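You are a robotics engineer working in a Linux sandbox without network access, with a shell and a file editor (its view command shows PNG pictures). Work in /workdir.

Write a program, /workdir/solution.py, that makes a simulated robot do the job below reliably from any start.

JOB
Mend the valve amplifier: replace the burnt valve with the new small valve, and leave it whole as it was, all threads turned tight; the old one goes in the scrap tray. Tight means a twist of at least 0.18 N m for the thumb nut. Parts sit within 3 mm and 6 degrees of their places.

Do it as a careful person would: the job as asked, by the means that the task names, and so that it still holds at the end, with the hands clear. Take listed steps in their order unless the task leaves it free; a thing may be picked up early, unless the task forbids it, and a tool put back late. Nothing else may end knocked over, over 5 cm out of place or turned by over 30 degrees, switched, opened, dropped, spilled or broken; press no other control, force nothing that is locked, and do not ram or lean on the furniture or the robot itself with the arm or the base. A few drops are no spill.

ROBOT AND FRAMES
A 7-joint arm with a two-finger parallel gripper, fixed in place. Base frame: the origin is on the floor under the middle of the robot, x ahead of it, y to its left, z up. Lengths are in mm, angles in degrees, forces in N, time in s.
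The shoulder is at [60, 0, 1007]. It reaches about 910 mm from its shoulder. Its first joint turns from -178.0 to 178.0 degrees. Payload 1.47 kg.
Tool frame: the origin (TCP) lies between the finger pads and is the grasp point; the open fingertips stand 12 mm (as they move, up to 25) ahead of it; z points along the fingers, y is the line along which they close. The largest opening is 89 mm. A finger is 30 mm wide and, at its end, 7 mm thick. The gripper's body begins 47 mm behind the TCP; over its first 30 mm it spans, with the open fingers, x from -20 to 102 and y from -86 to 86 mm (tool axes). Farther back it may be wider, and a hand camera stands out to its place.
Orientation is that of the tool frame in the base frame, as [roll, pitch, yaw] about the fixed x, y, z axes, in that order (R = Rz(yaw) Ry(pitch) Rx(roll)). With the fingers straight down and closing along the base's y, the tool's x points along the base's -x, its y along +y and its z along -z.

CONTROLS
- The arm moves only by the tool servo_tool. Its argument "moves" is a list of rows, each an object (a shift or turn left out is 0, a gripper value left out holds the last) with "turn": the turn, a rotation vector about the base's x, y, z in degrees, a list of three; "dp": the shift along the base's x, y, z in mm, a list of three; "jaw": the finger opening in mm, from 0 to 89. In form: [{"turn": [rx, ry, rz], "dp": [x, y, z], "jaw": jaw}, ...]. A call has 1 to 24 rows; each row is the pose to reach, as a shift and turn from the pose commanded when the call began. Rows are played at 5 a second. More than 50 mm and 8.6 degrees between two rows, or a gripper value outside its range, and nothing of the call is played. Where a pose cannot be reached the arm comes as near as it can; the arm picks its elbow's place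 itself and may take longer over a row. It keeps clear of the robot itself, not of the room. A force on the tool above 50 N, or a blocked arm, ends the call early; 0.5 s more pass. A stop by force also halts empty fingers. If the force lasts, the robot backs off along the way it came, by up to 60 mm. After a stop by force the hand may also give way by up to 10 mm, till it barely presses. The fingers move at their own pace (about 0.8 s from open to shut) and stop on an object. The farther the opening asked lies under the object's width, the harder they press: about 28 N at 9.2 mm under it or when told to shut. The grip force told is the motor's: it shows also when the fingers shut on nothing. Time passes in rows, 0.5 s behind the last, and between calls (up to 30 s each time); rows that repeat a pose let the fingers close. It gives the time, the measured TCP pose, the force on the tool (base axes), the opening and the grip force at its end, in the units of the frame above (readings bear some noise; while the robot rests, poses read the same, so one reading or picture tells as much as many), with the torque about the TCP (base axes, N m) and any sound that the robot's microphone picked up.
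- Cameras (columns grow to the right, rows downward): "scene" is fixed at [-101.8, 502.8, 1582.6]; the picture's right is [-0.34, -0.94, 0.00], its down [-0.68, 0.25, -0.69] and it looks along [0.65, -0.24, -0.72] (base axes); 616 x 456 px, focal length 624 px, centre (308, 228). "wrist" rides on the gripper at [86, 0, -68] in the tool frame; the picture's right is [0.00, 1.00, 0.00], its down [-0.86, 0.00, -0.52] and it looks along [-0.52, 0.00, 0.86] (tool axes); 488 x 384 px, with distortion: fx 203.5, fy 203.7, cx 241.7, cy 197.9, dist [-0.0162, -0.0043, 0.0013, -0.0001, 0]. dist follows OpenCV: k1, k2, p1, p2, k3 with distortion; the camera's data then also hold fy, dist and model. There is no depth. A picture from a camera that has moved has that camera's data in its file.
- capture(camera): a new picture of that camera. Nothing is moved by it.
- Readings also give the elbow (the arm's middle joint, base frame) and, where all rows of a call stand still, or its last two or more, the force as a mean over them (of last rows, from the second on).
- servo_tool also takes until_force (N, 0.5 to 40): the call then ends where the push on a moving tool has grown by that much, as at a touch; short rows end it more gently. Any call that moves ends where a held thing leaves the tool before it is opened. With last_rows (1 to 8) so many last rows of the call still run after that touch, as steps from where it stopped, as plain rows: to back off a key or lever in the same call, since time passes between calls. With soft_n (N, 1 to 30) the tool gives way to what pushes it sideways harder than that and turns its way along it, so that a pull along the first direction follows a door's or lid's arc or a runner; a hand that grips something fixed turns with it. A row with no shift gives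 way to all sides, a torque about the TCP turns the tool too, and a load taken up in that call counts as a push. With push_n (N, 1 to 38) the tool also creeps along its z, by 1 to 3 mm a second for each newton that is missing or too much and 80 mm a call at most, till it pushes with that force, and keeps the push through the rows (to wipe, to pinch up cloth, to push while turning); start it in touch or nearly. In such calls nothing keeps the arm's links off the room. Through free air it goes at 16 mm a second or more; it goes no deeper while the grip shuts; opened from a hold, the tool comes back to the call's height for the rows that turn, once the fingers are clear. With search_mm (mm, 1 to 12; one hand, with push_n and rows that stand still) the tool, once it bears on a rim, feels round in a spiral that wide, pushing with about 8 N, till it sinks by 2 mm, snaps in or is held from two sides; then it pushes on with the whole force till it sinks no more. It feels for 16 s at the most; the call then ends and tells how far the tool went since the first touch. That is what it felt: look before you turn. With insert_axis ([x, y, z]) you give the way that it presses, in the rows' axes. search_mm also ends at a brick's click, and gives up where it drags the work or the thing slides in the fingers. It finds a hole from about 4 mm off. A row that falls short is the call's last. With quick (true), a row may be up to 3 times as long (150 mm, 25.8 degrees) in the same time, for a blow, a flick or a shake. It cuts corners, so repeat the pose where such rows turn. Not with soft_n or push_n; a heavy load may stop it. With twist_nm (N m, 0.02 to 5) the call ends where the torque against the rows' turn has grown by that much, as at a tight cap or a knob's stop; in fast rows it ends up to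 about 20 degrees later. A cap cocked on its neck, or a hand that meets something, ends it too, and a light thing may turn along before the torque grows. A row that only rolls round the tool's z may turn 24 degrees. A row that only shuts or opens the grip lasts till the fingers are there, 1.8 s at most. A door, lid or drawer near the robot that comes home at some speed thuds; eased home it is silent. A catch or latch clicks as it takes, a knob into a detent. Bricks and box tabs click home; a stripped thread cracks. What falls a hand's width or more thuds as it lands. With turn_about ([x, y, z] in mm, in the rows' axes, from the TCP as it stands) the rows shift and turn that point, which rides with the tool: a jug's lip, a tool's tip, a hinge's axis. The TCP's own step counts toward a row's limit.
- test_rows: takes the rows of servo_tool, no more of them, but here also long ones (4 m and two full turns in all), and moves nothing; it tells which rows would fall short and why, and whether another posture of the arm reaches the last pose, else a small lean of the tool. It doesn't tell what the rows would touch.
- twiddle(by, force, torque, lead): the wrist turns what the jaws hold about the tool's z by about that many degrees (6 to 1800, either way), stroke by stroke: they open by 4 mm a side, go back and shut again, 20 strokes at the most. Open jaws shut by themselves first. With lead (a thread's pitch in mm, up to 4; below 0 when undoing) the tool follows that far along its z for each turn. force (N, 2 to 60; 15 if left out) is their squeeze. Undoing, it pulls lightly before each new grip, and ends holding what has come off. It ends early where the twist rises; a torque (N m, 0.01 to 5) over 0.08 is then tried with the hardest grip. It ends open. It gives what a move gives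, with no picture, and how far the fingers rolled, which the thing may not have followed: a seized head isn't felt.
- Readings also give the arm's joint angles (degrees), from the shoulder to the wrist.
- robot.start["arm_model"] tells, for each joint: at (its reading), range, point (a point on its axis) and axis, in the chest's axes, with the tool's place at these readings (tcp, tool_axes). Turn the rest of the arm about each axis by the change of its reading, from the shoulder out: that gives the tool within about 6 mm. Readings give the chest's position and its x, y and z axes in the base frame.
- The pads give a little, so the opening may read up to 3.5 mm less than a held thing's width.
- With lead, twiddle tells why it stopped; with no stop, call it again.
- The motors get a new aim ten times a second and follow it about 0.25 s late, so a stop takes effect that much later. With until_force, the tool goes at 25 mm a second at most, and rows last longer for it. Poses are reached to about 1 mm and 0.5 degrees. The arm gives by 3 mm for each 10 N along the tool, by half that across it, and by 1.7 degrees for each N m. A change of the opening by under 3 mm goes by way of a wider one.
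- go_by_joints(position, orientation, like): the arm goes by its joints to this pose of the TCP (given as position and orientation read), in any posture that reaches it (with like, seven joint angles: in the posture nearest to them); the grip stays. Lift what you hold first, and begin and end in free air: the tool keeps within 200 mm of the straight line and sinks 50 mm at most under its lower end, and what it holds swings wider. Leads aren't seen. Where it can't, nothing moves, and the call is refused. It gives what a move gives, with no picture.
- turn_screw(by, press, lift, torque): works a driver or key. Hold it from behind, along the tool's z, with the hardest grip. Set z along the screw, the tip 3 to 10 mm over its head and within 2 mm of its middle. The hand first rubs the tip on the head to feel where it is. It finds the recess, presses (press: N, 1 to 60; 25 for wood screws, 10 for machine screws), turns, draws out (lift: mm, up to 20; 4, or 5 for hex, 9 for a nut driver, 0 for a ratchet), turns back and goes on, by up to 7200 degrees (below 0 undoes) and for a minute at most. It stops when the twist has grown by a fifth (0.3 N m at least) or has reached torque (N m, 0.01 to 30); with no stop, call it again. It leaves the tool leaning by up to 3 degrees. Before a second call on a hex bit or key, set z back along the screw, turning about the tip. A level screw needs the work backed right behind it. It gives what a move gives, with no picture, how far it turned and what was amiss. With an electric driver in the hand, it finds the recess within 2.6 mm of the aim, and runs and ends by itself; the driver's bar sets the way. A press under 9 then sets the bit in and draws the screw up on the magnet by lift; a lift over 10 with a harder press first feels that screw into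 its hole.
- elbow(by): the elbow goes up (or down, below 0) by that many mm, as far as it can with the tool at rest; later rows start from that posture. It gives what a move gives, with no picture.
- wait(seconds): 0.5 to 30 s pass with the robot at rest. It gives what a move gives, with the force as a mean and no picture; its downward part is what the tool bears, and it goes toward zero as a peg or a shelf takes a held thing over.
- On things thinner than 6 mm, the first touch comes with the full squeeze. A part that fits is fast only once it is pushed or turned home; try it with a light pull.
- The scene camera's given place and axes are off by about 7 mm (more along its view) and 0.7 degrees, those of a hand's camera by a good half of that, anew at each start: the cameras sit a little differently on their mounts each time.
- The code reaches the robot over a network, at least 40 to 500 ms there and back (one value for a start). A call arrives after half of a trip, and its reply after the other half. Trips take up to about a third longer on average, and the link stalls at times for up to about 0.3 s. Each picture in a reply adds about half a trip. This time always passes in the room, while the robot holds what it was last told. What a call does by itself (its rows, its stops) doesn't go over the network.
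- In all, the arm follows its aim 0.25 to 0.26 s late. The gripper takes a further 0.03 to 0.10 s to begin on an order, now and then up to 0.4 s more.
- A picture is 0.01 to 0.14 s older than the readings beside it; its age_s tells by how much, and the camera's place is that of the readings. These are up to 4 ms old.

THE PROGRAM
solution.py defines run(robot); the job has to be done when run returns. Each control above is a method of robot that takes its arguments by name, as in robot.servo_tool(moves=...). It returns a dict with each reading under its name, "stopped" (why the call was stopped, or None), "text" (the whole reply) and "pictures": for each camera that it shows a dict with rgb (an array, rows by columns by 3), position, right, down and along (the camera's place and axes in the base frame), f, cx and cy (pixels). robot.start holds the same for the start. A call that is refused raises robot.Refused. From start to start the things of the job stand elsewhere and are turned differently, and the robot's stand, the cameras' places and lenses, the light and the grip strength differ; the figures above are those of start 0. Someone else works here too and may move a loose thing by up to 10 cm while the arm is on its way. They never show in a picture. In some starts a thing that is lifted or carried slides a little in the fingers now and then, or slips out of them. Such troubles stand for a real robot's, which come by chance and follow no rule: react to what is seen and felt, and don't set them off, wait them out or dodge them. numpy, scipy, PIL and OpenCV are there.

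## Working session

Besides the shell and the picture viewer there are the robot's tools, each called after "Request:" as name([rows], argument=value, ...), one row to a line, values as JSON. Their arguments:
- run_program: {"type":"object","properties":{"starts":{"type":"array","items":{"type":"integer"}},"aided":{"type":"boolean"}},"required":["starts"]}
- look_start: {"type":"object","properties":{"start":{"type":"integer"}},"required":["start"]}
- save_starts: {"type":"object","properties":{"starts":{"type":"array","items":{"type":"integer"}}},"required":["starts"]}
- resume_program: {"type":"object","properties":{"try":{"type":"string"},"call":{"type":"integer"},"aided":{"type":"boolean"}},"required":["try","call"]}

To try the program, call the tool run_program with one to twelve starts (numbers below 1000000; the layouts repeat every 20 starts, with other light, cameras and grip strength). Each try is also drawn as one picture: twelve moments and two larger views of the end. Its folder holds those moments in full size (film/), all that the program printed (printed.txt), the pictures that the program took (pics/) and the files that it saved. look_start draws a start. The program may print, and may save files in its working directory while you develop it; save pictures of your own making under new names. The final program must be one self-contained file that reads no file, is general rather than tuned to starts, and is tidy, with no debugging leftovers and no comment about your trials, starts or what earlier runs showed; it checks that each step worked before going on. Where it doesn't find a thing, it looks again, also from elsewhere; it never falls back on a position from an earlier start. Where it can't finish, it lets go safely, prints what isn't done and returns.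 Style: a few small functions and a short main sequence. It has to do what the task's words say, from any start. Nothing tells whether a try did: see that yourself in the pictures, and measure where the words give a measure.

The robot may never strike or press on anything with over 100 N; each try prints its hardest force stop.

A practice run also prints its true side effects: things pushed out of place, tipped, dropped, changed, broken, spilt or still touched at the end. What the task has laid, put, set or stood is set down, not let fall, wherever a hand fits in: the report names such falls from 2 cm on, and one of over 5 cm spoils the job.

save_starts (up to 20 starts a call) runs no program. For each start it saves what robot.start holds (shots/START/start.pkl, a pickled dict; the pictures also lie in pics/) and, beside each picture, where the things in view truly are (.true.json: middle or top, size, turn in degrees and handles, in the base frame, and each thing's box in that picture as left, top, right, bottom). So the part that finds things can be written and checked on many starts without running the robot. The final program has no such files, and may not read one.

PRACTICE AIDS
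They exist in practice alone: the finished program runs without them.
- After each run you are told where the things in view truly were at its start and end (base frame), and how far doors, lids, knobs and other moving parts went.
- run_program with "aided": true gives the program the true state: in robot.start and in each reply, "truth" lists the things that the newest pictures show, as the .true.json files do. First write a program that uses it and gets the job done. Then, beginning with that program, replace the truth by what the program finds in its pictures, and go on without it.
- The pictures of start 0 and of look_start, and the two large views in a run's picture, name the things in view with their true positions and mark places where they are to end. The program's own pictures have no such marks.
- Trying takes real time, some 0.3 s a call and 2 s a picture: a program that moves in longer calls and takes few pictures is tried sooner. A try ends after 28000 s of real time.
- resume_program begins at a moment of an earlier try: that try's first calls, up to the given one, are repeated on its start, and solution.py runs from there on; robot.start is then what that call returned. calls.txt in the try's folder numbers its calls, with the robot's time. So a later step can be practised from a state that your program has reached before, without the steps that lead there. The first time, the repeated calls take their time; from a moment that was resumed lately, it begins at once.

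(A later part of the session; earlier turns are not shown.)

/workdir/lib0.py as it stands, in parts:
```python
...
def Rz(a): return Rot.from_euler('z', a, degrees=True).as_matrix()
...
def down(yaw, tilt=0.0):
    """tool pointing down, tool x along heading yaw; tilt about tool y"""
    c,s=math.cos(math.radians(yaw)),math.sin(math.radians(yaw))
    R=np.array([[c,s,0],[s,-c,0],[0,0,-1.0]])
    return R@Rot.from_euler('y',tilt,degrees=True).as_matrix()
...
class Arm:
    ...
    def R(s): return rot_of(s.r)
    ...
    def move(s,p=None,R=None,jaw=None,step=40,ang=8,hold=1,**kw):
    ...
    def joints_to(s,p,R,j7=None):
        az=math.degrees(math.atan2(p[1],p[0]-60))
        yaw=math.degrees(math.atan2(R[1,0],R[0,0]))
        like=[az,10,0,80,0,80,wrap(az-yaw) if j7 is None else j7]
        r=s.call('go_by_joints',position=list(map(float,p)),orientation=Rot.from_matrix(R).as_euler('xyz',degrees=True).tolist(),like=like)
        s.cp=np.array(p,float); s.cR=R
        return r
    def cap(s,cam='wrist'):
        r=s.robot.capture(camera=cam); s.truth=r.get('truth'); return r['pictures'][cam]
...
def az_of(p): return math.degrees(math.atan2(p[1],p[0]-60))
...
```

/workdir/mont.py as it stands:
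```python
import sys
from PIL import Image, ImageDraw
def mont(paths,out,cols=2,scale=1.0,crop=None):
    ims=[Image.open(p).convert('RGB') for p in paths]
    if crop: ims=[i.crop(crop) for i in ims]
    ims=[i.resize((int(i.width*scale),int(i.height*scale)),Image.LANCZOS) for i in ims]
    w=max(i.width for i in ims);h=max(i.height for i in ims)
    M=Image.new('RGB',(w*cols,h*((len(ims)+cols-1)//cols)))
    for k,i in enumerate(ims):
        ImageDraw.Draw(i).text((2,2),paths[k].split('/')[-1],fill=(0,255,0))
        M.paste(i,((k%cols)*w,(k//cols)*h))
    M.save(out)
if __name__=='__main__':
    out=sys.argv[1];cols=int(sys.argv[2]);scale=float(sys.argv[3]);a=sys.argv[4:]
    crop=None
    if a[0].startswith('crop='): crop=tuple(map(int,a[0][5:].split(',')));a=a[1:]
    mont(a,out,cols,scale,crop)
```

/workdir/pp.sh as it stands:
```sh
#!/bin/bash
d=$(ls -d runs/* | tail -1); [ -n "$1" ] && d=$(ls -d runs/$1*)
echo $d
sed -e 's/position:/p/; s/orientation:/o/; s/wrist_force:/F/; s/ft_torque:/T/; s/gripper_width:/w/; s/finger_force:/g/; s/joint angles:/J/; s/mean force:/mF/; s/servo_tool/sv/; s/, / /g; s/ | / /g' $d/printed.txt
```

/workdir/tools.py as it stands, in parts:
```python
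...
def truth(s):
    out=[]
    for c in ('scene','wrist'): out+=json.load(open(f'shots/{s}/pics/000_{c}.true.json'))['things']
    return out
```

View /workdir/start0/pics/000_scene.png

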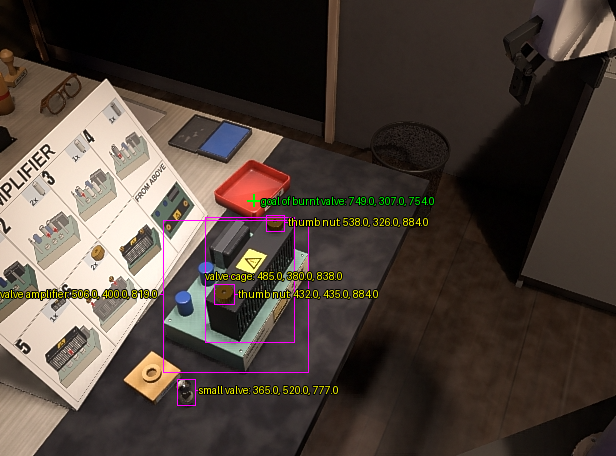

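```bash
cd /workdir; python3 mont.py view/all_scene.png 4 0.75 $(for i in $(seq 0 19); do echo shots/$i/pics/000_scene.png; done); python3 mont.py view/all_wrist.png 4 0.9 $(for i in $(seq 0 19); do echo shots/$i/pics/000_wrist.png; done); ./pp.sh | tail -30 | cut -c1-420
```

```text
sv {} -> t: 507.0 p [431.2 435.0 918.1] o [-180.0 0.1 168.6] F [-1.0 -0.1 -0.6] T [0.01 0.05 0.03] w 24.9 g 28.0 J [17.9 26.5 38.2 96.1 -18.0 63.6 -107.4]
sv {} -> t: 508.1 p [433.3 435.8 920.9] o [-180.0 0.1 168.6] F [0.2 -0.1 0.5] T [-0.01 -0.01 -0.05] w 24.9 g 28.3 J [18.0 26.7 38.1 95.4 -18.1 64.1 -107.5]
sv {} -> t: 509.0 p [431.8 434.7 920.2] o [179.9 -0.4 168.1] F [0.5 0.3 -0.2] T [-0.01 0.01 0.01] w 24.9 g 27.8 J [17.7 26.5 38.3 95.7 -17.4 64.1 -107.4]
[('thumb nut' [432.0 435.0 901.0] 33.0 1) ('thumb nut' [528.0 198.0 758.0] -5.0 0)]
  move to [432.2 434.8 905. ] jaw None
sv {'until_force': 3} -> t: 512.9 p [432.2 434.7 908.9] o [179.9 -0.4 168.1] F [-1.1 -0.3 0.1] T [-0.02 -0.02 0.01] w 24.9 g 27.8 J [17.8 27.3 37.9 96.5 -18.1 62.6 -107.1] stopped in row 13: the force on the tool changed by as much as was asked; the commanded pose now lies on the row's line as far along as the tool got
[('thumb nut' [432.0 435.0 890.0] 33.0 0) ('thumb nut' [528.0 198.0 758.0] -5.0 0)]
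sv {'twist_nm': 0.12} -> t: 516.1 p [432.5 434.7 908.1] o [-180.0 -0.4 -69.5] F [0.0 0.2 0.1] T [-0.04 0.04 0.03] w 25.1 g 27.6 J [48.2 22.7 1.6 97.0 -1.1 60.6 119.7]
[('thumb nut' [432.0 435.0 889.0] 156.0 0) ('thumb nut' [528.0 198.0 758.0] -5.0 0)]
sv {} -> t: 520.5 p [433.1 434.5 908.6] o [179.9 -0.3 168.3] F [0.8 -0.1 0.4] T [0.02 0.0 0.04] w 25.1 g 27.7 J [17.5 27.4 38.2 96.6 -18.3 62.5 -107.2]
sv {'twist_nm': 0.12} -> t: 523.3 p [432.1 435.0 907.8] o [-179.9 -0.2 -69.8] F [-1.4 3.5 -0.9] T [0.01 0.02 0.03] w 25.1 g 28.2 J [48.2 22.6 1.6 97.2 -0.9 60.3 119.9]
[('thumb nut' [432.0 435.0 889.0] -83.0 0) ('thumb nut' [528.0 198.0 758.0] -5.0 0)]
sv {} -> t: 527.7 p [432.4 434.5 907.0] o [179.9 -0.3 168.4] F [0.5 1.6 0.4] T [0.04 0.01 0.03] w 25.1 g 27.7 J [17.4 27.5 38.3 96.8 -18.5 62.3 -107.1]
sv {'twist_nm': 0.12} -> t: 530.6 p [432.3 434.4 906.3] o [-179.9 -0.2 -70.2] F [1.7 2.9 0.0] T [-0.04 0.02 0.03] w 25.1 g 27.9 J [48.1 22.6 1.6 97.4 -1.0 60.1 120.3]
sv {} -> t: 534.8 p [432.3 434.5 906.8] o [-180.0 -0.2 168.2] F [1.4 2.0 0.2] T [-0.02 0.0 0.02] w 25.8 g 28.2 J [17.5 27.5 38.4 96.7 -18.7 62.4 -106.7]
sv {'twist_nm': 0.12} -> t: 537.5 p [432.3 434.5 906.1] o [-179.9 -0.3 -69.8] F [-0.5 1.1 0.5] T [0.02 0.07 -0.04] w 25.8 g 28.6 J [48.1 22.6 1.7 97.4 -1.2 60.1 120.1]
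sv {} -> t: 541.7 p [432.6 434.5 906.2] o [180.0 -0.3 168.5] F [0.1 -0.1 -0.1] T [0.02 0.0 0.02] w 25.8 g 28.0 J [17.3 27.7 38.5 96.7 -18.7 62.4 -107.0]
sv {'twist_nm': 0.12} -> t: 544.5 p [432.4 435.0 905.7] o [-179.8 -0.2 -69.8] F [1.2 2.1 -0.2] T [-0.04 0.04 0.04] w 25.8 g 27.9 J [48.1 22.6 1.7 97.6 -1.1 59.8 120.0]
sv {} -> t: 548.7 p [432.9 434.5 905.2] o [-179.9 -0.4 168.6] F [-0.3 0.6 -0.2] T [-0.01 -0.02 0.05] w 25.8 g 27.6 J [17.3 27.9 38.6 96.5 -18.9 62.5 -107.0]
sv {'twist_nm': 0.12} -> t: 551.5 p [432.3 435.0 904.7] o [-179.9 -0.2 -69.8] F [-1.1 3.7 0.4] T [-0.03 0.01 0.02] w 25.8 g 28.3 J [48.1 22.7 1.7 97.6 -1.0 59.7 119.9]
sv {} -> t: 555.6 p [432.4 434.7 903.8] o [-179.9 -0.4 168.3] F [-0.7 1.1 -0.7] T [0.01 0.02 0.02] w 25.8 g 27.5 J [17.3 28.0 38.6 96.7 -18.9 62.3 -106.8]
sv {'twist_nm': 0.12} -> t: 559.2 p [432.3 435.0 903.3] o [-179.9 -0.4 -69.8] F [-0.4 -0.7 -0.1] T [0.03 -0.03 -0.06] w 25.8 g 27.7 J [48.2 22.9 1.7 97.5 -1.2 59.8 120.1]
sv {} -> t: 563.9 p [432.5 434.7 904.7] o [-179.9 -0.2 168.3] F [-1.1 -2.3 3.2] T [-0.07 0.01 0.0] w 26.1 g 28.2 J [17.4 27.9 38.5 96.6 -19.0 62.4 -106.6]
sv {'twist_nm': 0.12} -> t: 566.7 p [432.2 434.8 904.1] o [-179.8 -0.2 -69.7] F [1.0 1.1 1.7] T [-0.02 0.02 0.0] w 26.1 g 28.2 J [48.2 22.6 1.5 97.7 -1.0 59.5 119.9]
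sv {} -> t: 570.9 p [432.4 434.5 902.9] o [-179.7 -0.2 168.1] F [0.3 0.0 -0.6] T [0.08 -0.01 0.02] w 26.1 g 28.4 J [17.6 28.1 38.3 96.6 -19.1 62.4 -106.3]
sv {'twist_nm': 0.12} -> t: 573.7 p [432.1 434.9 902.3] o [-179.7 -0.2 -69.8] F [-0.3 -1.0 0.1] T [-0.01 -0.01 -0.02] w 26.1 g 27.4 J [48.4 22.7 1.3 98.0 -0.9 59.2 119.9]
sv {} -> t: 578.1 p [431.7 434.9 902.3] o [180.0 -0.4 168.2] F [-0.4 0.4 -0.1] T [0.0 0.03 0.01] w 26.1 g 27.8 J [17.4 28.0 38.5 97.0 -18.8 61.9 -106.6]
sv {'twist_nm': 0.12} -> t: 579.5 p [433.3 433.5 902.1] o [180.0 -0.4 132.3] F [1.8 -3.0 0.8] T [-0.05 0.0 -0.04] w 24.6 g 27.6 J [22.0 26.2 32.2 97.5 -15.2 60.8 -73.2] stopped in row 3: the torque grew by the amount asked; the commanded pose is now the measured one
[('valve amplifier' [505.0 400.0 819.0] -46.0 0) ('thumb nut' [432.0 435.0 884.0] 28.0 0) ('thumb nut' [528.0 198.0 758.0] -5.0 0) ('amplifier leaflet' [625.0 611.0 883.0] -40.0 0)]
wait {'seconds': 0.5} -> t: 581.1 p [433.3 433.5 902.1] o [180.0 -0.4 132.4] F [1.3 -2.9 -0.1] mF [1.68 -2.15 0.47] T [0.01 -0.01 -0.01] w 24.6 g 28.0 J [22.0 26.2 32.2 97.5 -15.2 60.8 -73.3]
```

View /workdir/view/all_scene.png

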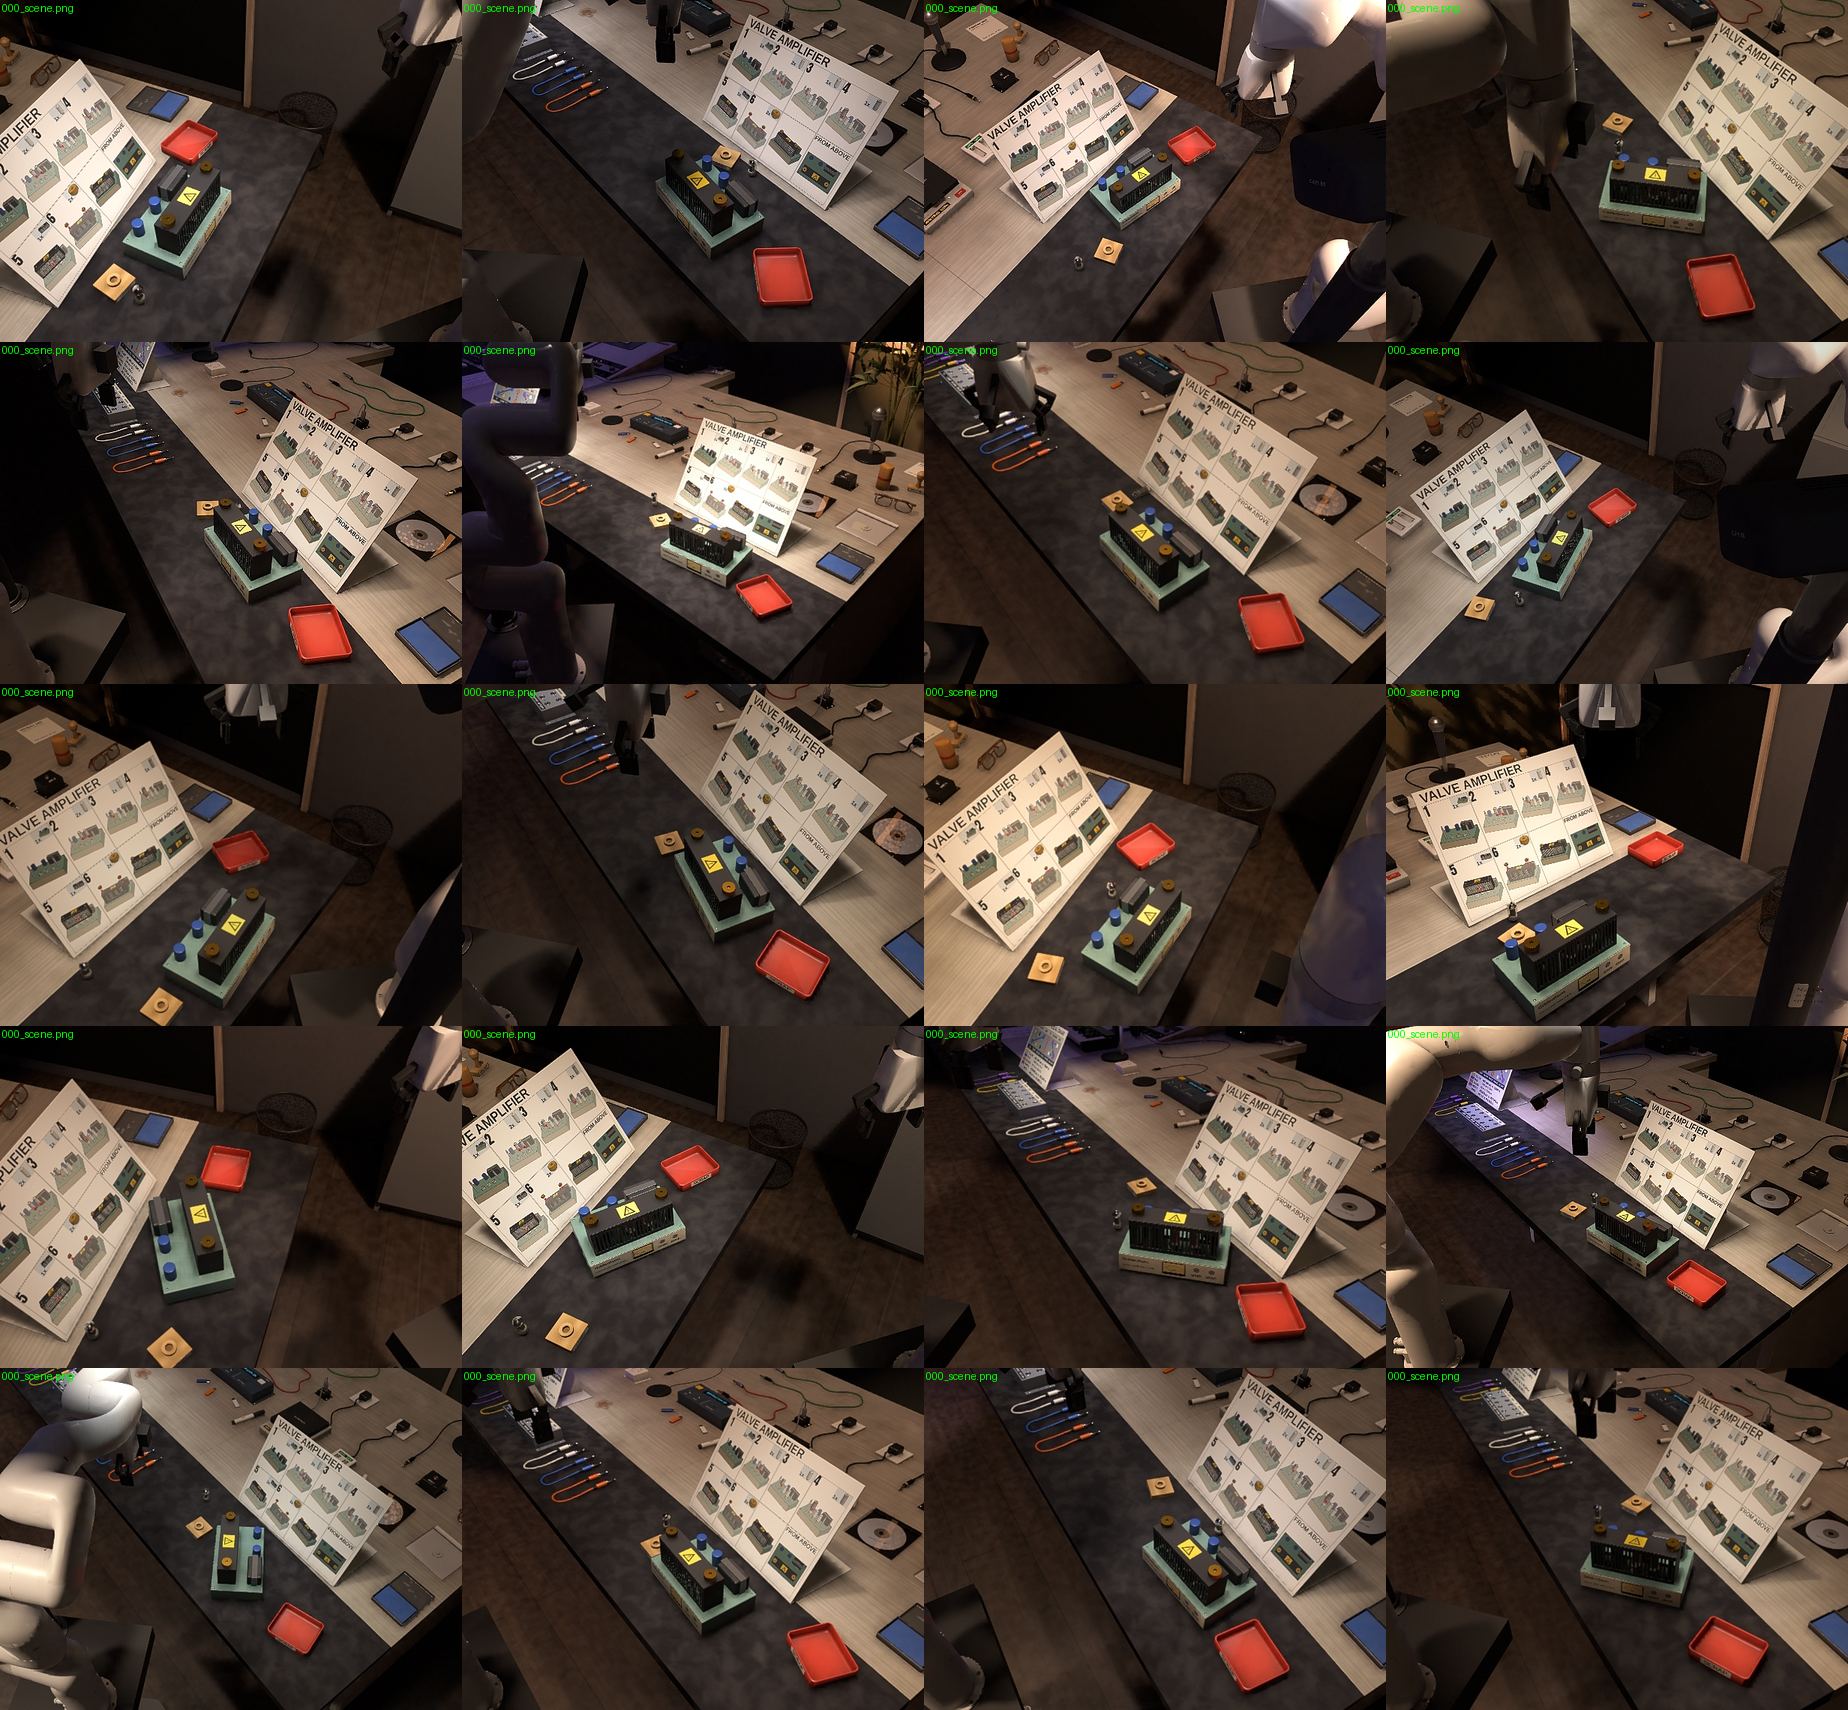

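View /workdir/view/all_wrist.png

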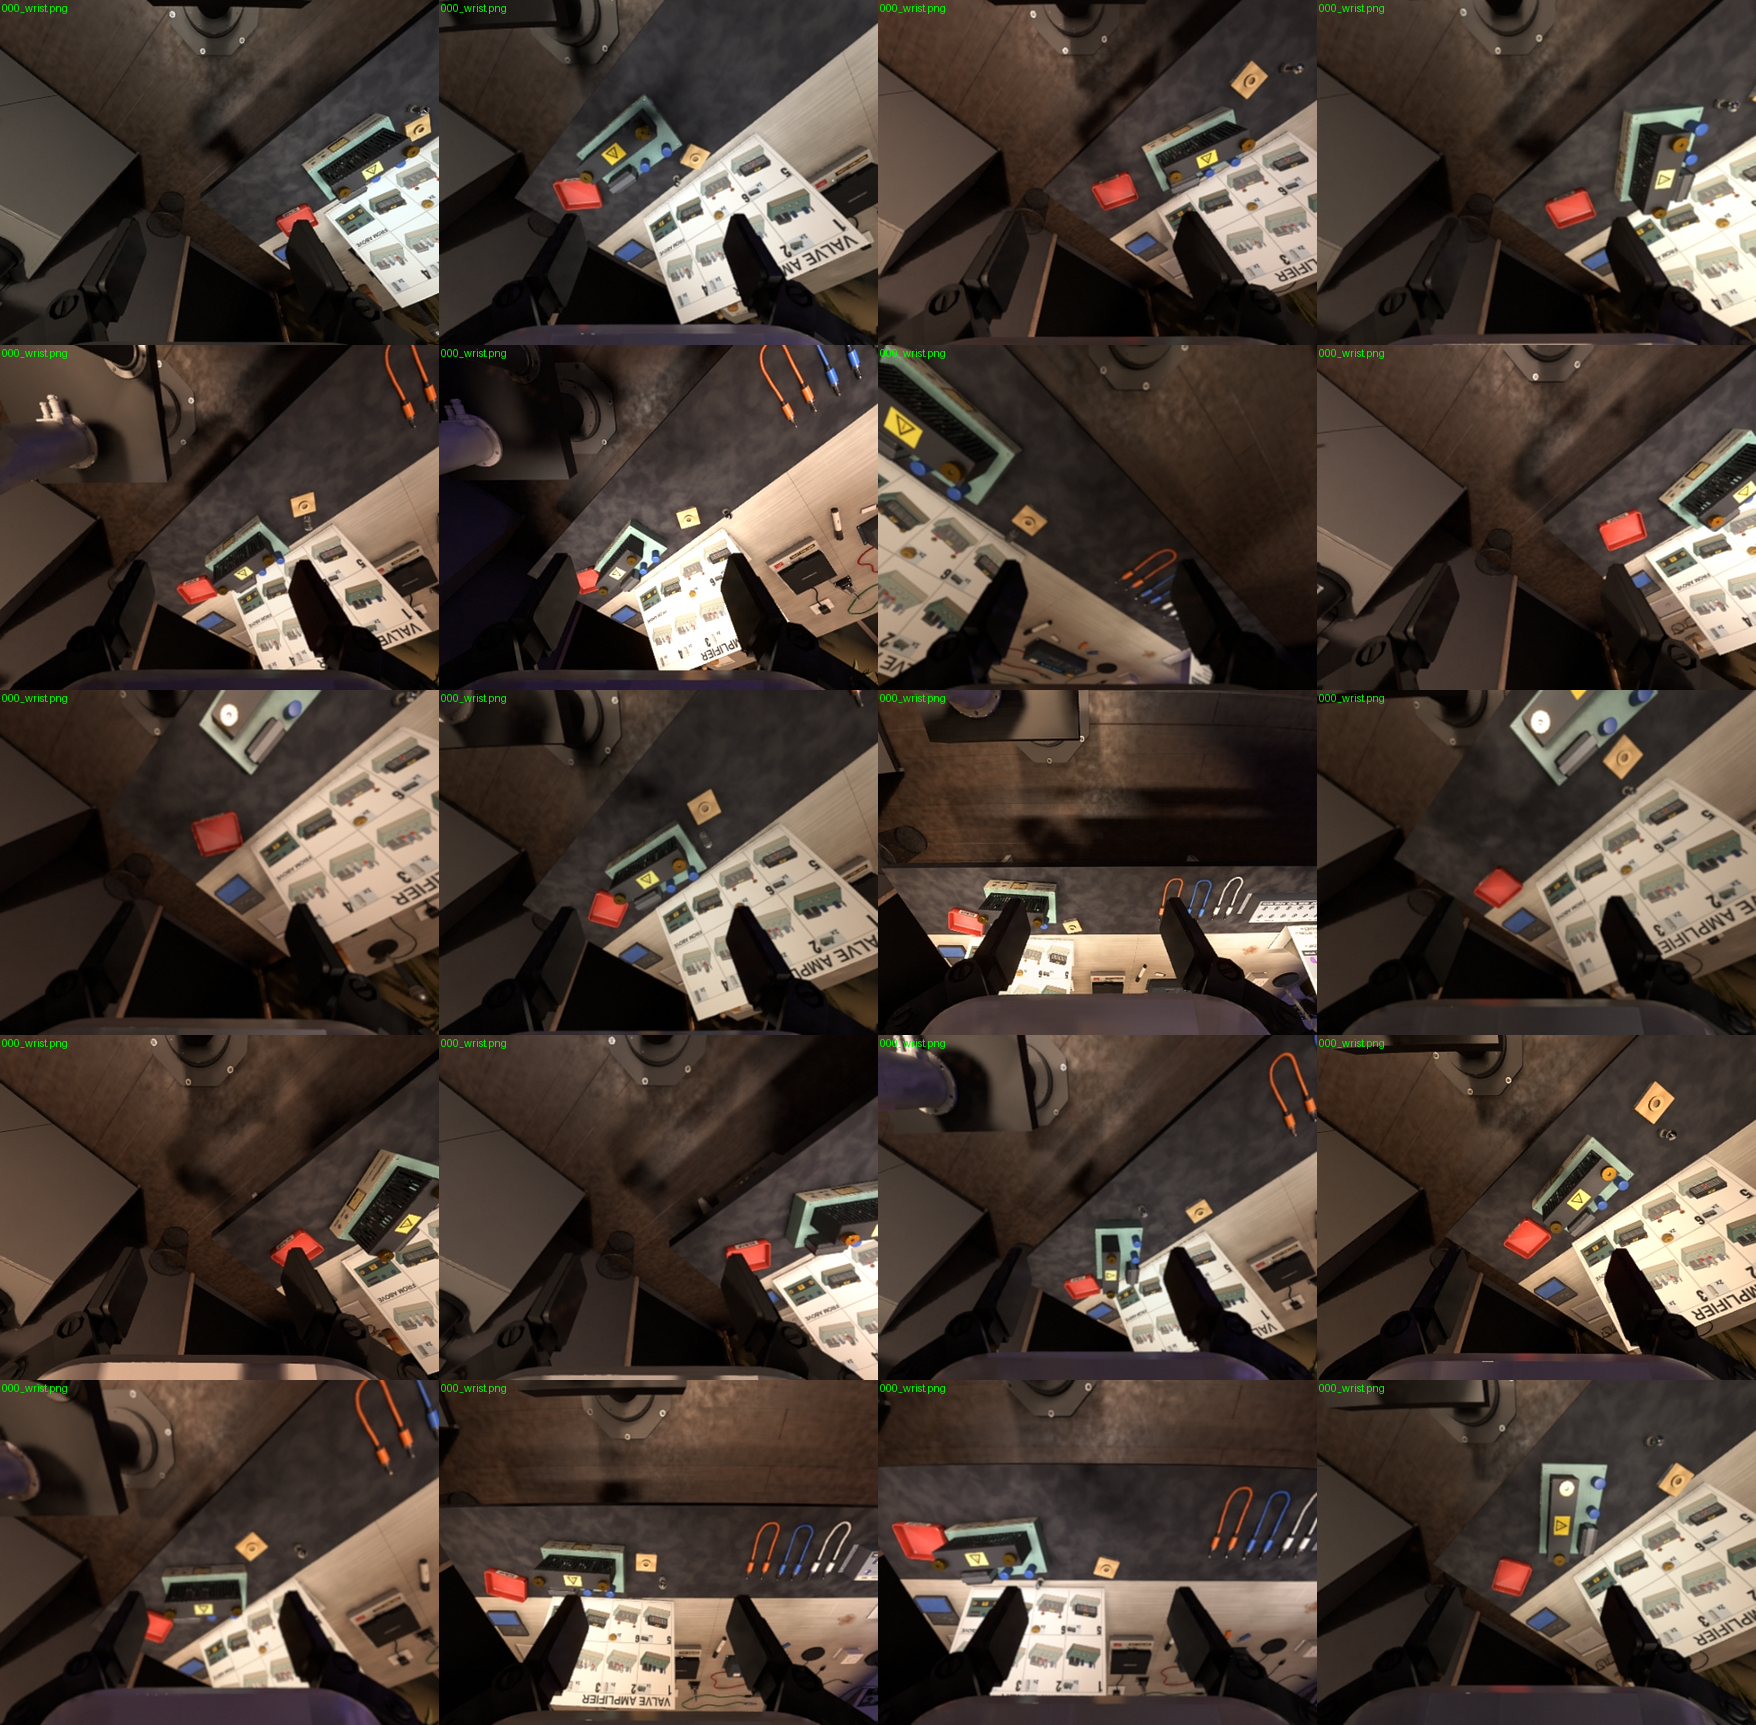

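Request:
save_starts(starts=[20,21,22,23,24,25,26,27,28,29,30,31,32,33,34,35,36,37,38,39])

```text
shots/20: start.pkl, pics/000_scene.true.json, pics/000_wrist.true.json
shots/21: start.pkl, pics/000_scene.true.json, pics/000_wrist.true.json
shots/22: start.pkl, pics/000_scene.true.json, pics/000_wrist.true.json
shots/23: start.pkl, pics/000_scene.true.json, pics/000_wrist.true.json
shots/24: start.pkl, pics/000_scene.true.json, pics/000_wrist.true.json
shots/25: start.pkl, pics/000_scene.true.json, pics/000_wrist.true.json
shots/26: start.pkl, pics/000_scene.true.json, pics/000_wrist.true.json
shots/27: start.pkl, pics/000_scene.true.json, pics/000_wrist.true.json
shots/28: start.pkl, pics/000_scene.true.json, pics/000_wrist.true.json
shots/29: start.pkl, pics/000_scene.true.json, pics/000_wrist.true.json
shots/30: start.pkl, pics/000_scene.true.json, pics/000_wrist.true.json
shots/31: start.pkl, pics/000_scene.true.json, pics/000_wrist.true.json
shots/32: start.pkl, pics/000_scene.true.json, pics/000_wrist.true.json
shots/33: start.pkl, pics/000_scene.true.json, pics/000_wrist.true.json
shots/34: start.pkl, pics/000_scene.true.json, pics/000_wrist.true.json
shots/35: start.pkl, pics/000_scene.true.json, pics/000_wrist.true.json
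shots/36: start.pkl, pics/000_scene.true.json, pics/000_wrist.true.json
shots/37: start.pkl, pics/000_scene.true.json, pics/000_wrist.true.json
shots/38: start.pkl, pics/000_scene.true.json, pics/000_wrist.true.json
shots/39: start.pkl, pics/000_scene.true.json, pics/000_wrist.true.json
```

```bash
cd /workdir; cat > cmp.py <<'E'
from tools import *
import pickle
for s in range(20):
    for k in (s,s+20):
        T=truth(k); d={}
        for t in T: d.setdefault(t['name'],t)
        st=pickle.load(open(f'shots/{k}/start.pkl','rb'))
        def f(n): 
            t=d.get(n)
            if not t: return '-'
            c=t.get('centre',t.get('top')); return f"({c[0]:.0f},{c[1]:.0f},{c[2]:.0f}) y{t['yaw']:.0f}"+(f" T{t['tilt']}" if t.get('tilt') else '')
        print(k,'amp',f('valve amplifier'),'valve',f('small valve'),'scrap',f('scrap'),'leaf',f('amplifier leaflet'),'tcp',np.round(st['position']), 'cam',np.round(st['pictures']['scene']['position']))
print(set(t['name'] for k in range(40) for t in truth(k)))
E
python3 cmp.py
```

```text
0 amp (506,400,819) y-46 valve (365,520,777) y-57 scrap (749,307,754) y-53 leaf - tcp [ 379.   22. 1175.] cam [-102.  503. 1583.]
20 amp (506,400,819) y-46 valve (365,520,777) y-57 scrap (749,307,754) y-53 leaf - tcp [ 478.  238. 1146.] cam [-499.  402. 1614.]
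1 amp (418,350,819) y-52 valve (519,475,777) y48 scrap (572,187,754) y-84 leaf (603,590,883) y-45 tcp [ 336.  415. 1143.] cam [ 427. -295. 1563.]
21 amp (418,350,819) y-52 valve (519,475,777) y48 scrap (573,187,754) y-84 leaf - tcp [ 463.  -13. 1157.] cam [ -56.  311. 1639.]
2 amp (488,361,819) y-60 valve (285,540,777) y94 scrap (627,165,754) y-65 leaf - tcp [ 377.  107. 1173.] cam [-286.  430. 1878.]
22 amp (488,361,819) y-60 valve (285,540,777) y94 scrap (627,165,754) y-65 leaf - tcp [  42.  398. 1172.] cam [ 451. -554. 1835.]
3 amp (470,401,819) y7 valve (351,526,777) y-61 scrap (638,226,754) y-64 leaf - tcp [ 379.  124. 1105.] cam [ 583. -249. 1560.]
23 amp (470,401,819) y7 valve (351,525,777) y-61 scrap (638,225,754) y-64 leaf - tcp [  89.  381. 1174.] cam [ 442. -264. 1579.]
4 amp (380,437,819) y-45 valve (280,611,760) y112 T90 scrap (565,275,754) y-65 leaf - tcp [  93.  353. 1141.] cam [ 546. -253. 1502.]
24 amp (380,437,819) y-44 valve (280,611,760) y112 T90 scrap (565,276,754) y-65 leaf - tcp [  67.  417. 1112.] cam [ 380. -508. 1775.]
5 amp (410,373,819) y-37 valve (253,666,777) y122 scrap (545,203,754) y-67 leaf - tcp [  83.  455. 1176.] cam [ 329. -663. 1609.]
25 amp (410,373,819) y-37 valve (253,666,777) y122 scrap (545,203,754) y-67 leaf (532,590,883) y-45 tcp [ 342.  319. 1143.] cam [ 654. -468. 1785.]
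6 amp (357,-460,819) y-136 valve (592,-405,760) y-138 T90 scrap (223,-711,754) y-164 leaf - tcp [ 410. -189. 1069.] cam [-323. -520. 1588.]
26 amp (357,-460,819) y-136 valve (592,-405,760) y-138 T90 scrap (223,-711,754) y-164 leaf - tcp [ 252. -394. 1130.] cam [ 350.   97. 1617.]
7 amp (525,406,819) y-34 valve (413,513,777) y180 scrap (679,205,754) y-61 leaf - tcp [ 459.  -61. 1167.] cam [-277.  410. 1848.]
27 amp (525,406,819) y-34 valve (413,514,777) y180 scrap (679,205,754) y-61 leaf - tcp [ 168.  345. 1110.] cam [ 633. -544. 1744.]
8 amp (230,351,819) y-39 valve (214,630,777) y-54 scrap (509,266,754) y-74 leaf - tcp [ 412.  265. 1172.] cam [-308.  412. 1617.]
28 amp (230,351,819) y-39 valve (214,630,777) y-54 scrap (509,266,754) y-74 leaf - tcp [ -45.  380. 1073.] cam [ 430. -275. 1593.]
9 amp (438,403,819) y-55 valve (372,530,761) y-57 T90 scrap (604,253,754) y-23 leaf (542,621,883) y-47 tcp [ 278.  405. 1130.] cam [ 496. -173. 1615.]
29 amp (438,403,819) y-55 valve (372,530,761) y-57 T90 scrap (604,253,754) y-23 leaf - tcp [  87.  525. 1112.] cam [ 444. -176. 1624.]
10 amp (622,11,819) y-95 valve (735,-67,777) y-83 scrap (733,-233,754) y-113 leaf - tcp [ 291.  252. 1172.] cam [ 349.  478. 1662.]
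30 amp (622,11,819) y-95 valve (735,-67,777) y-83 scrap (733,-233,754) y-113 leaf - tcp [ 361. -289. 1124.] cam [ 422.  605. 1351.]
11 amp (207,452,819) y-47 valve (346,581,777) y-86 scrap (625,262,754) y-44 leaf (533,590,883) y-45 tcp [ 366.  368. 1138.] cam [-424.  338. 1434.]
31 amp (207,453,819) y-47 valve (346,581,777) y-86 scrap (624,263,754) y-44 leaf - tcp [ 470.  253. 1138.] cam [-435.  436. 1398.]
12 amp (499,490,819) y-12 valve (411,726,777) y61 scrap (666,319,754) y-40 leaf - tcp [ 382.   88. 1094.] cam [ -24.  652. 1602.]
32 amp (499,490,819) y-12 valve (411,726,777) y61 scrap (666,319,754) y-40 leaf - tcp [  28.  411. 1077.] cam [ 501. -116. 1644.]
13 amp (535,456,819) y-79 valve (367,699,777) y-123 scrap (692,268,754) y-72 leaf - tcp [ 392.   -6. 1090.] cam [-120.  482. 1618.]
33 amp (535,457,819) y-79 valve (367,699,777) y-123 scrap (692,268,754) y-72 leaf - tcp [ 380.   96. 1082.] cam [ 553. -334. 1437.]
14 amp (532,444,819) y2 valve (375,508,777) y-7 scrap (734,320,754) y-70 leaf - tcp [ 190.  374. 1158.] cam [ 681. -327. 1435.]
34 amp (531,444,819) y2 valve (375,508,777) y-7 scrap (734,320,754) y-70 leaf - tcp [ 452.  226. 1096.] cam [-272.  345. 1856.]
15 amp (457,405,819) y-36 valve (322,587,777) y176 scrap (632,269,754) y-38 leaf - tcp [ 359.  292. 1145.] cam [ 535. -617. 1626.]
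35 amp (457,405,819) y-36 valve (322,587,777) y176 scrap (632,269,754) y-38 leaf - tcp [ 391.    9. 1170.] cam [-510.  503. 1682.]
16 amp (372,427,819) y-87 valve (243,667,777) y75 scrap (543,243,754) y-28 leaf - tcp [ 111.  452. 1103.] cam [ 433. -313. 1922.]
36 amp (372,427,819) y-87 valve (242,667,777) y75 scrap (543,243,754) y-28 leaf - tcp [ 370.  128. 1127.] cam [-305.  586. 1428.]
17 amp (576,-50,819) y-95 valve (633,174,777) y32 scrap (657,-337,754) y-111 leaf - tcp [ 359.  157. 1159.] cam [ 146. -616. 1569.]
37 amp (576,-50,819) y-95 valve (633,174,777) y32 scrap (657,-337,754) y-111 leaf - tcp [ 373. -274. 1110.] cam [ 320.  472. 1583.]
18 amp (598,-24,819) y-85 valve (713,58,777) y-89 scrap (584,-235,754) y-95 leaf - tcp [ 453.  224. 1130.] cam [ 252. -462. 1590.]
38 amp (598,-24,819) y-85 valve (713,58,777) y-89 scrap (584,-235,754) y-95 leaf - tcp [ 428.   28. 1111.] cam [ 193. -960. 1618.]
19 amp (387,407,819) y-1 valve (232,578,777) y-166 scrap (604,250,754) y-19 leaf - tcp [ 333.  322. 1161.] cam [ 564. -331. 1485.]
39 amp (387,407,819) y-1 valve (232,578,777) y-166 scrap (604,250,754) y-19 leaf - tcp [  -8.  520. 1101.] cam [ 595. -238. 1567.]
{'shield can', 'tall valve', 'orange patch lead', 'orange jack plug', 'scrap', 'thumb nut', 'valve cage', 'scrap tray', 'amplifier leaflet', 'valve amplifier', 'small valve', 'valve holder'}
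```

```bash
cd /workdir; cat > cmp2.py <<'E'
from tools import *
for k in range(40):
    T=truth(k); d={}
    for t in T: d.setdefault(t['name'],[]).append(t)
    A=d['valve amplifier'][0]; a=np.radians(A['yaw']); R=np.array([[np.cos(a),np.sin(a)],[-np.sin(a),np.cos(a)]])
    loc=lambda t:(R@(np.array(t['centre'][:2])-A['centre'][:2])).round(0).tolist()
    print(k,{n:loc(d[n][0]) for n in ('shield can','valve cage','small valve','valve holder') if n in d}, [ (t['centre'],t['size'],t['yaw']) for n in ('amplifier leaflet','valve holder','scrap tray') for t in d.get(n,[])[:1]])
E
python3 cmp2.py | head -40; for r in 011 012 013 014; do ls runs/${r}_start0/pics | grep png | tr '\n' ' '; echo; done
```

```text
0 {'shield can': [-40.0, -28.0], 'valve cage': [-0.0, -29.0], 'small valve': [-184.0, -18.0]} []
1 {'valve cage': [-0.0, -28.0], 'small valve': [-36.0, 157.0], 'valve holder': [-113.0, 134.0]} [([603.0, 590.0, 883.0], [420.0, 193.0, 265.0], -45.0), ([454.0, 521.0, 762.0], [60.0, 60.0, 24.0], -24.0)]
2 {'shield can': [-40.0, -28.0], 'valve cage': [0.0, -28.0], 'small valve': [-257.0, -86.0]} []
3 {'shield can': [-41.0, -28.0], 'valve cage': [-0.0, -28.0], 'small valve': [-103.0, 139.0]} [([638.0, 226.0, 764.0], [120.0, 100.0, 28.0], -64.0)]
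4 {'shield can': [-40.0, -28.0], 'valve cage': [-0.0, -28.0], 'small valve': [-194.0, 52.0]} []
5 {'shield can': [-40.0, -28.0], 'valve cage': [0.0, -29.0], 'small valve': [-302.0, 140.0]} []
6 {'shield can': [-40.0, -28.0], 'valve cage': [-0.0, -28.0], 'small valve': [-207.0, 124.0], 'valve holder': [-212.0, 48.0]} [([543.0, -347.0, 762.0], [60.0, 60.0, 24.0], -137.0)]
7 {'shield can': [-40.0, -29.0], 'valve cage': [1.0, -28.0], 'small valve': [-153.0, 26.0]} []
8 {'valve cage': [-0.0, -28.0], 'small valve': [-188.0, 207.0]} [([509.0, 266.0, 764.0], [120.0, 100.0, 28.0], -74.0)]
9 {'shield can': [-40.0, -27.0], 'valve cage': [-0.0, -28.0], 'small valve': [-142.0, 19.0], 'valve holder': [-176.0, -56.0]} [([542.0, 621.0, 883.0], [420.0, 193.0, 265.0], -47.0), ([291.0, 515.0, 762.0], [60.0, 60.0, 24.0], -58.0)]
10 {'shield can': [-40.0, -29.0], 'valve cage': [0.0, -28.0], 'small valve': [68.0, 119.0]} []
11 {'shield can': [-39.0, -28.0], 'valve cage': [0.0, -28.0], 'small valve': [0.0, 190.0], 'valve holder': [-26.0, 125.0]} [([533.0, 590.0, 883.0], [420.0, 193.0, 265.0], -45.0), ([281.0, 556.0, 762.0], [60.0, 60.0, 24.0], -36.0)]
12 {'shield can': [-40.0, -28.0], 'valve cage': [-0.0, -29.0], 'small valve': [-135.0, 213.0]} []
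13 {'shield can': [-40.0, -28.0], 'valve cage': [-0.0, -27.0], 'small valve': [-271.0, -119.0]} []
14 {'shield can': [-41.0, -29.0], 'valve cage': [-1.0, -28.0], 'small valve': [-155.0, 69.0]} []
15 {'shield can': [-40.0, -28.0], 'valve cage': [1.0, -28.0], 'small valve': [-216.0, 68.0]} []
16 {'shield can': [-41.0, -28.0], 'valve cage': [-0.0, -28.0], 'small valve': [-246.0, -116.0], 'valve holder': [-125.0, -127.0]} [([239.0, 545.0, 762.0], [60.0, 60.0, 24.0], -44.0)]
17 {'shield can': [-40.0, -29.0], 'valve cage': [0.0, -28.0], 'small valve': [-228.0, 37.0]} []
18 {'valve cage': [1.0, -28.0], 'small valve': [-72.0, 122.0], 'valve holder': [-270.0, 93.0]} [([667.0, 253.0, 762.0], [60.0, 60.0, 24.0], -107.0)]
19 {'shield can': [-40.0, -28.0], 'valve cage': [0.0, -28.0], 'small valve': [-158.0, 168.0]} []
20 {'shield can': [-40.0, -28.0], 'valve cage': [-0.0, -29.0], 'small valve': [-184.0, -18.0]} []
21 {'shield can': [-40.0, -28.0], 'valve cage': [1.0, -28.0], 'small valve': [-36.0, 157.0]} []
22 {'shield can': [-40.0, -28.0], 'valve cage': [0.0, -28.0], 'small valve': [-257.0, -86.0]} []
23 {'shield can': [-40.0, -28.0], 'valve cage': [-0.0, -28.0], 'small valve': [-103.0, 138.0]} []
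24 {'shield can': [-40.0, -28.0], 'valve cage': [-0.0, -28.0], 'small valve': [-193.0, 56.0], 'valve holder': [-217.0, -8.0]} [([219.0, 582.0, 762.0], [60.0, 60.0, 24.0], -69.0)]
25 {'valve cage': [0.0, -29.0], 'small valve': [-302.0, 140.0]} [([532.0, 590.0, 883.0], [420.0, 193.0, 265.0], -45.0)]
26 {'shield can': [-40.0, -28.0], 'valve cage': [-0.0, -28.0], 'small valve': [-207.0, 124.0]} []
27 {'shield can': [-40.0, -28.0], 'valve cage': [-0.0, -28.0], 'small valve': [-153.0, 27.0]} []
28 {'valve cage': [-0.0, -28.0], 'small valve': [-188.0, 207.0], 'valve holder': [-169.0, 33.0]} [([119.0, 483.0, 762.0], [60.0, 60.0, 24.0], -41.0)]
29 {'shield can': [-40.0, -27.0], 'valve cage': [-0.0, -28.0], 'small valve': [-142.0, 19.0], 'valve holder': [-176.0, -56.0]} [([291.0, 515.0, 762.0], [60.0, 60.0, 24.0], -58.0)]
30 {'shield can': [-40.0, -29.0], 'valve cage': [0.0, -28.0], 'small valve': [68.0, 119.0]} []
31 {'shield can': [-39.0, -29.0], 'valve cage': [1.0, -28.0], 'small valve': [1.0, 189.0]} [([624.0, 263.0, 764.0], [120.0, 100.0, 28.0], -44.0)]
32 {'shield can': [-40.0, -28.0], 'valve cage': [-0.0, -29.0], 'small valve': [-135.0, 213.0]} []
33 {'shield can': [-40.0, -28.0], 'valve cage': [1.0, -28.0], 'small valve': [-270.0, -119.0]} []
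34 {'shield can': [-40.0, -28.0], 'valve cage': [0.0, -28.0], 'small valve': [-154.0, 69.0]} []
35 {'shield can': [-40.0, -28.0], 'valve cage': [1.0, -28.0], 'small valve': [-216.0, 68.0]} []
36 {'shield can': [-41.0, -28.0], 'valve cage': [-0.0, -28.0], 'small valve': [-246.0, -117.0]} [([543.0, 243.0, 764.0], [120.0, 100.0, 28.0], -28.0)]
37 {'shield can': [-40.0, -29.0], 'valve cage': [0.0, -28.0], 'small valve': [-228.0, 37.0]} []
38 {'shield can': [-40.0, -28.0], 'valve cage': [1.0, -28.0], 'small valve': [-72.0, 122.0]} []
39 {'shield can': [-40.0, -28.0], 'valve cage': [0.0, -28.0], 'small valve': [-158.0, 168.0]} []
146_scene.png 169_wrist.png 171_wrist.png 178_wrist.png 181_wrist.png 193_wrist.png 205_wrist.png 207_wrist.png 
209_wrist.png 
210_wrist.png 217_wrist.png 223_wrist.png 227_wrist.png 233_wrist.png 238_wrist.png 242_wrist.png 
251_wrist.png 257_wrist.png 273_wrist.png 278_wrist.png 284_wrist.png 289_wrist.png 306_wrist.png 310_wrist.png 
```

```bash
cd /workdir; cat lib0.py > solution.py; cat >> solution.py <<'E'
import pickle
def polar(az,r,z): return np.array([60+r*math.cos(math.radians(az)),r*math.sin(math.radians(az)),z])
def reach(z): return 76+math.sqrt(649**2-(z+269-1007)**2)-12
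def clamp(p):
    r=math.hypot(p[0]-60,p[1]); return polar(az_of(p),min(r,reach(p[2])),p[2])
def run(robot):
    a=Arm(robot); a.verbose=False
    log=[]; T={}
    def shot(tag):
        p=a.cap(); log.append((tag,p,a.truth,a.r['position'],a.r['orientation']))
        for t in a.truth: T[t['name']]=t
        print(tag,a.r['t'],a.r['position'],a.r['joint angles'])
    for t in robot.start['truth']: T[t['name']]=t
    A=np.array(T['valve amplifier']['centre']); az=az_of(A); ay=T['valve amplifier']['yaw']
    C=A+Rz(ay)@[0,-28,0]
    try:
        a.joints_to(polar(az,480,1140),down(az,20)); shot('over')
        a.move(clamp([C[0],C[1],1060]),down(az)); shot('high')
        for d in (-80,0,80):
            a.move(clamp([C[0],C[1],970]),down(az+d)); shot('hover%d'%d)
        for d in (20,40):
            a.move(polar(az+d,540,1010),down(az+d,15)); shot('left%d'%d)
        V=np.array(T['small valve']['centre']); v=az_of(V)
        a.move(clamp([V[0],V[1],1010]),down(v))
        a.move(clamp([V[0],V[1],920]),down(v)); shot('valve0')
        a.move(clamp([V[0],V[1],920]),down(v-70)); shot('valve-70')
        a.move(clamp([V[0],V[1],1010]),down(v))
        a.move(polar(az-25,540,1010),down(az-25,15)); shot('right')
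    except Fail: print('fail',a.r['text'])
    pickle.dump(log,open('log.pkl','wb'))
E
python3 -c "
exec(open('lib0.py').read())
print(down(0,20))"
```

```text
[[ 0.93969262  0.          0.34202014]
 [ 0.         -1.          0.        ]
 [ 0.34202014  0.         -0.93969262]]
```

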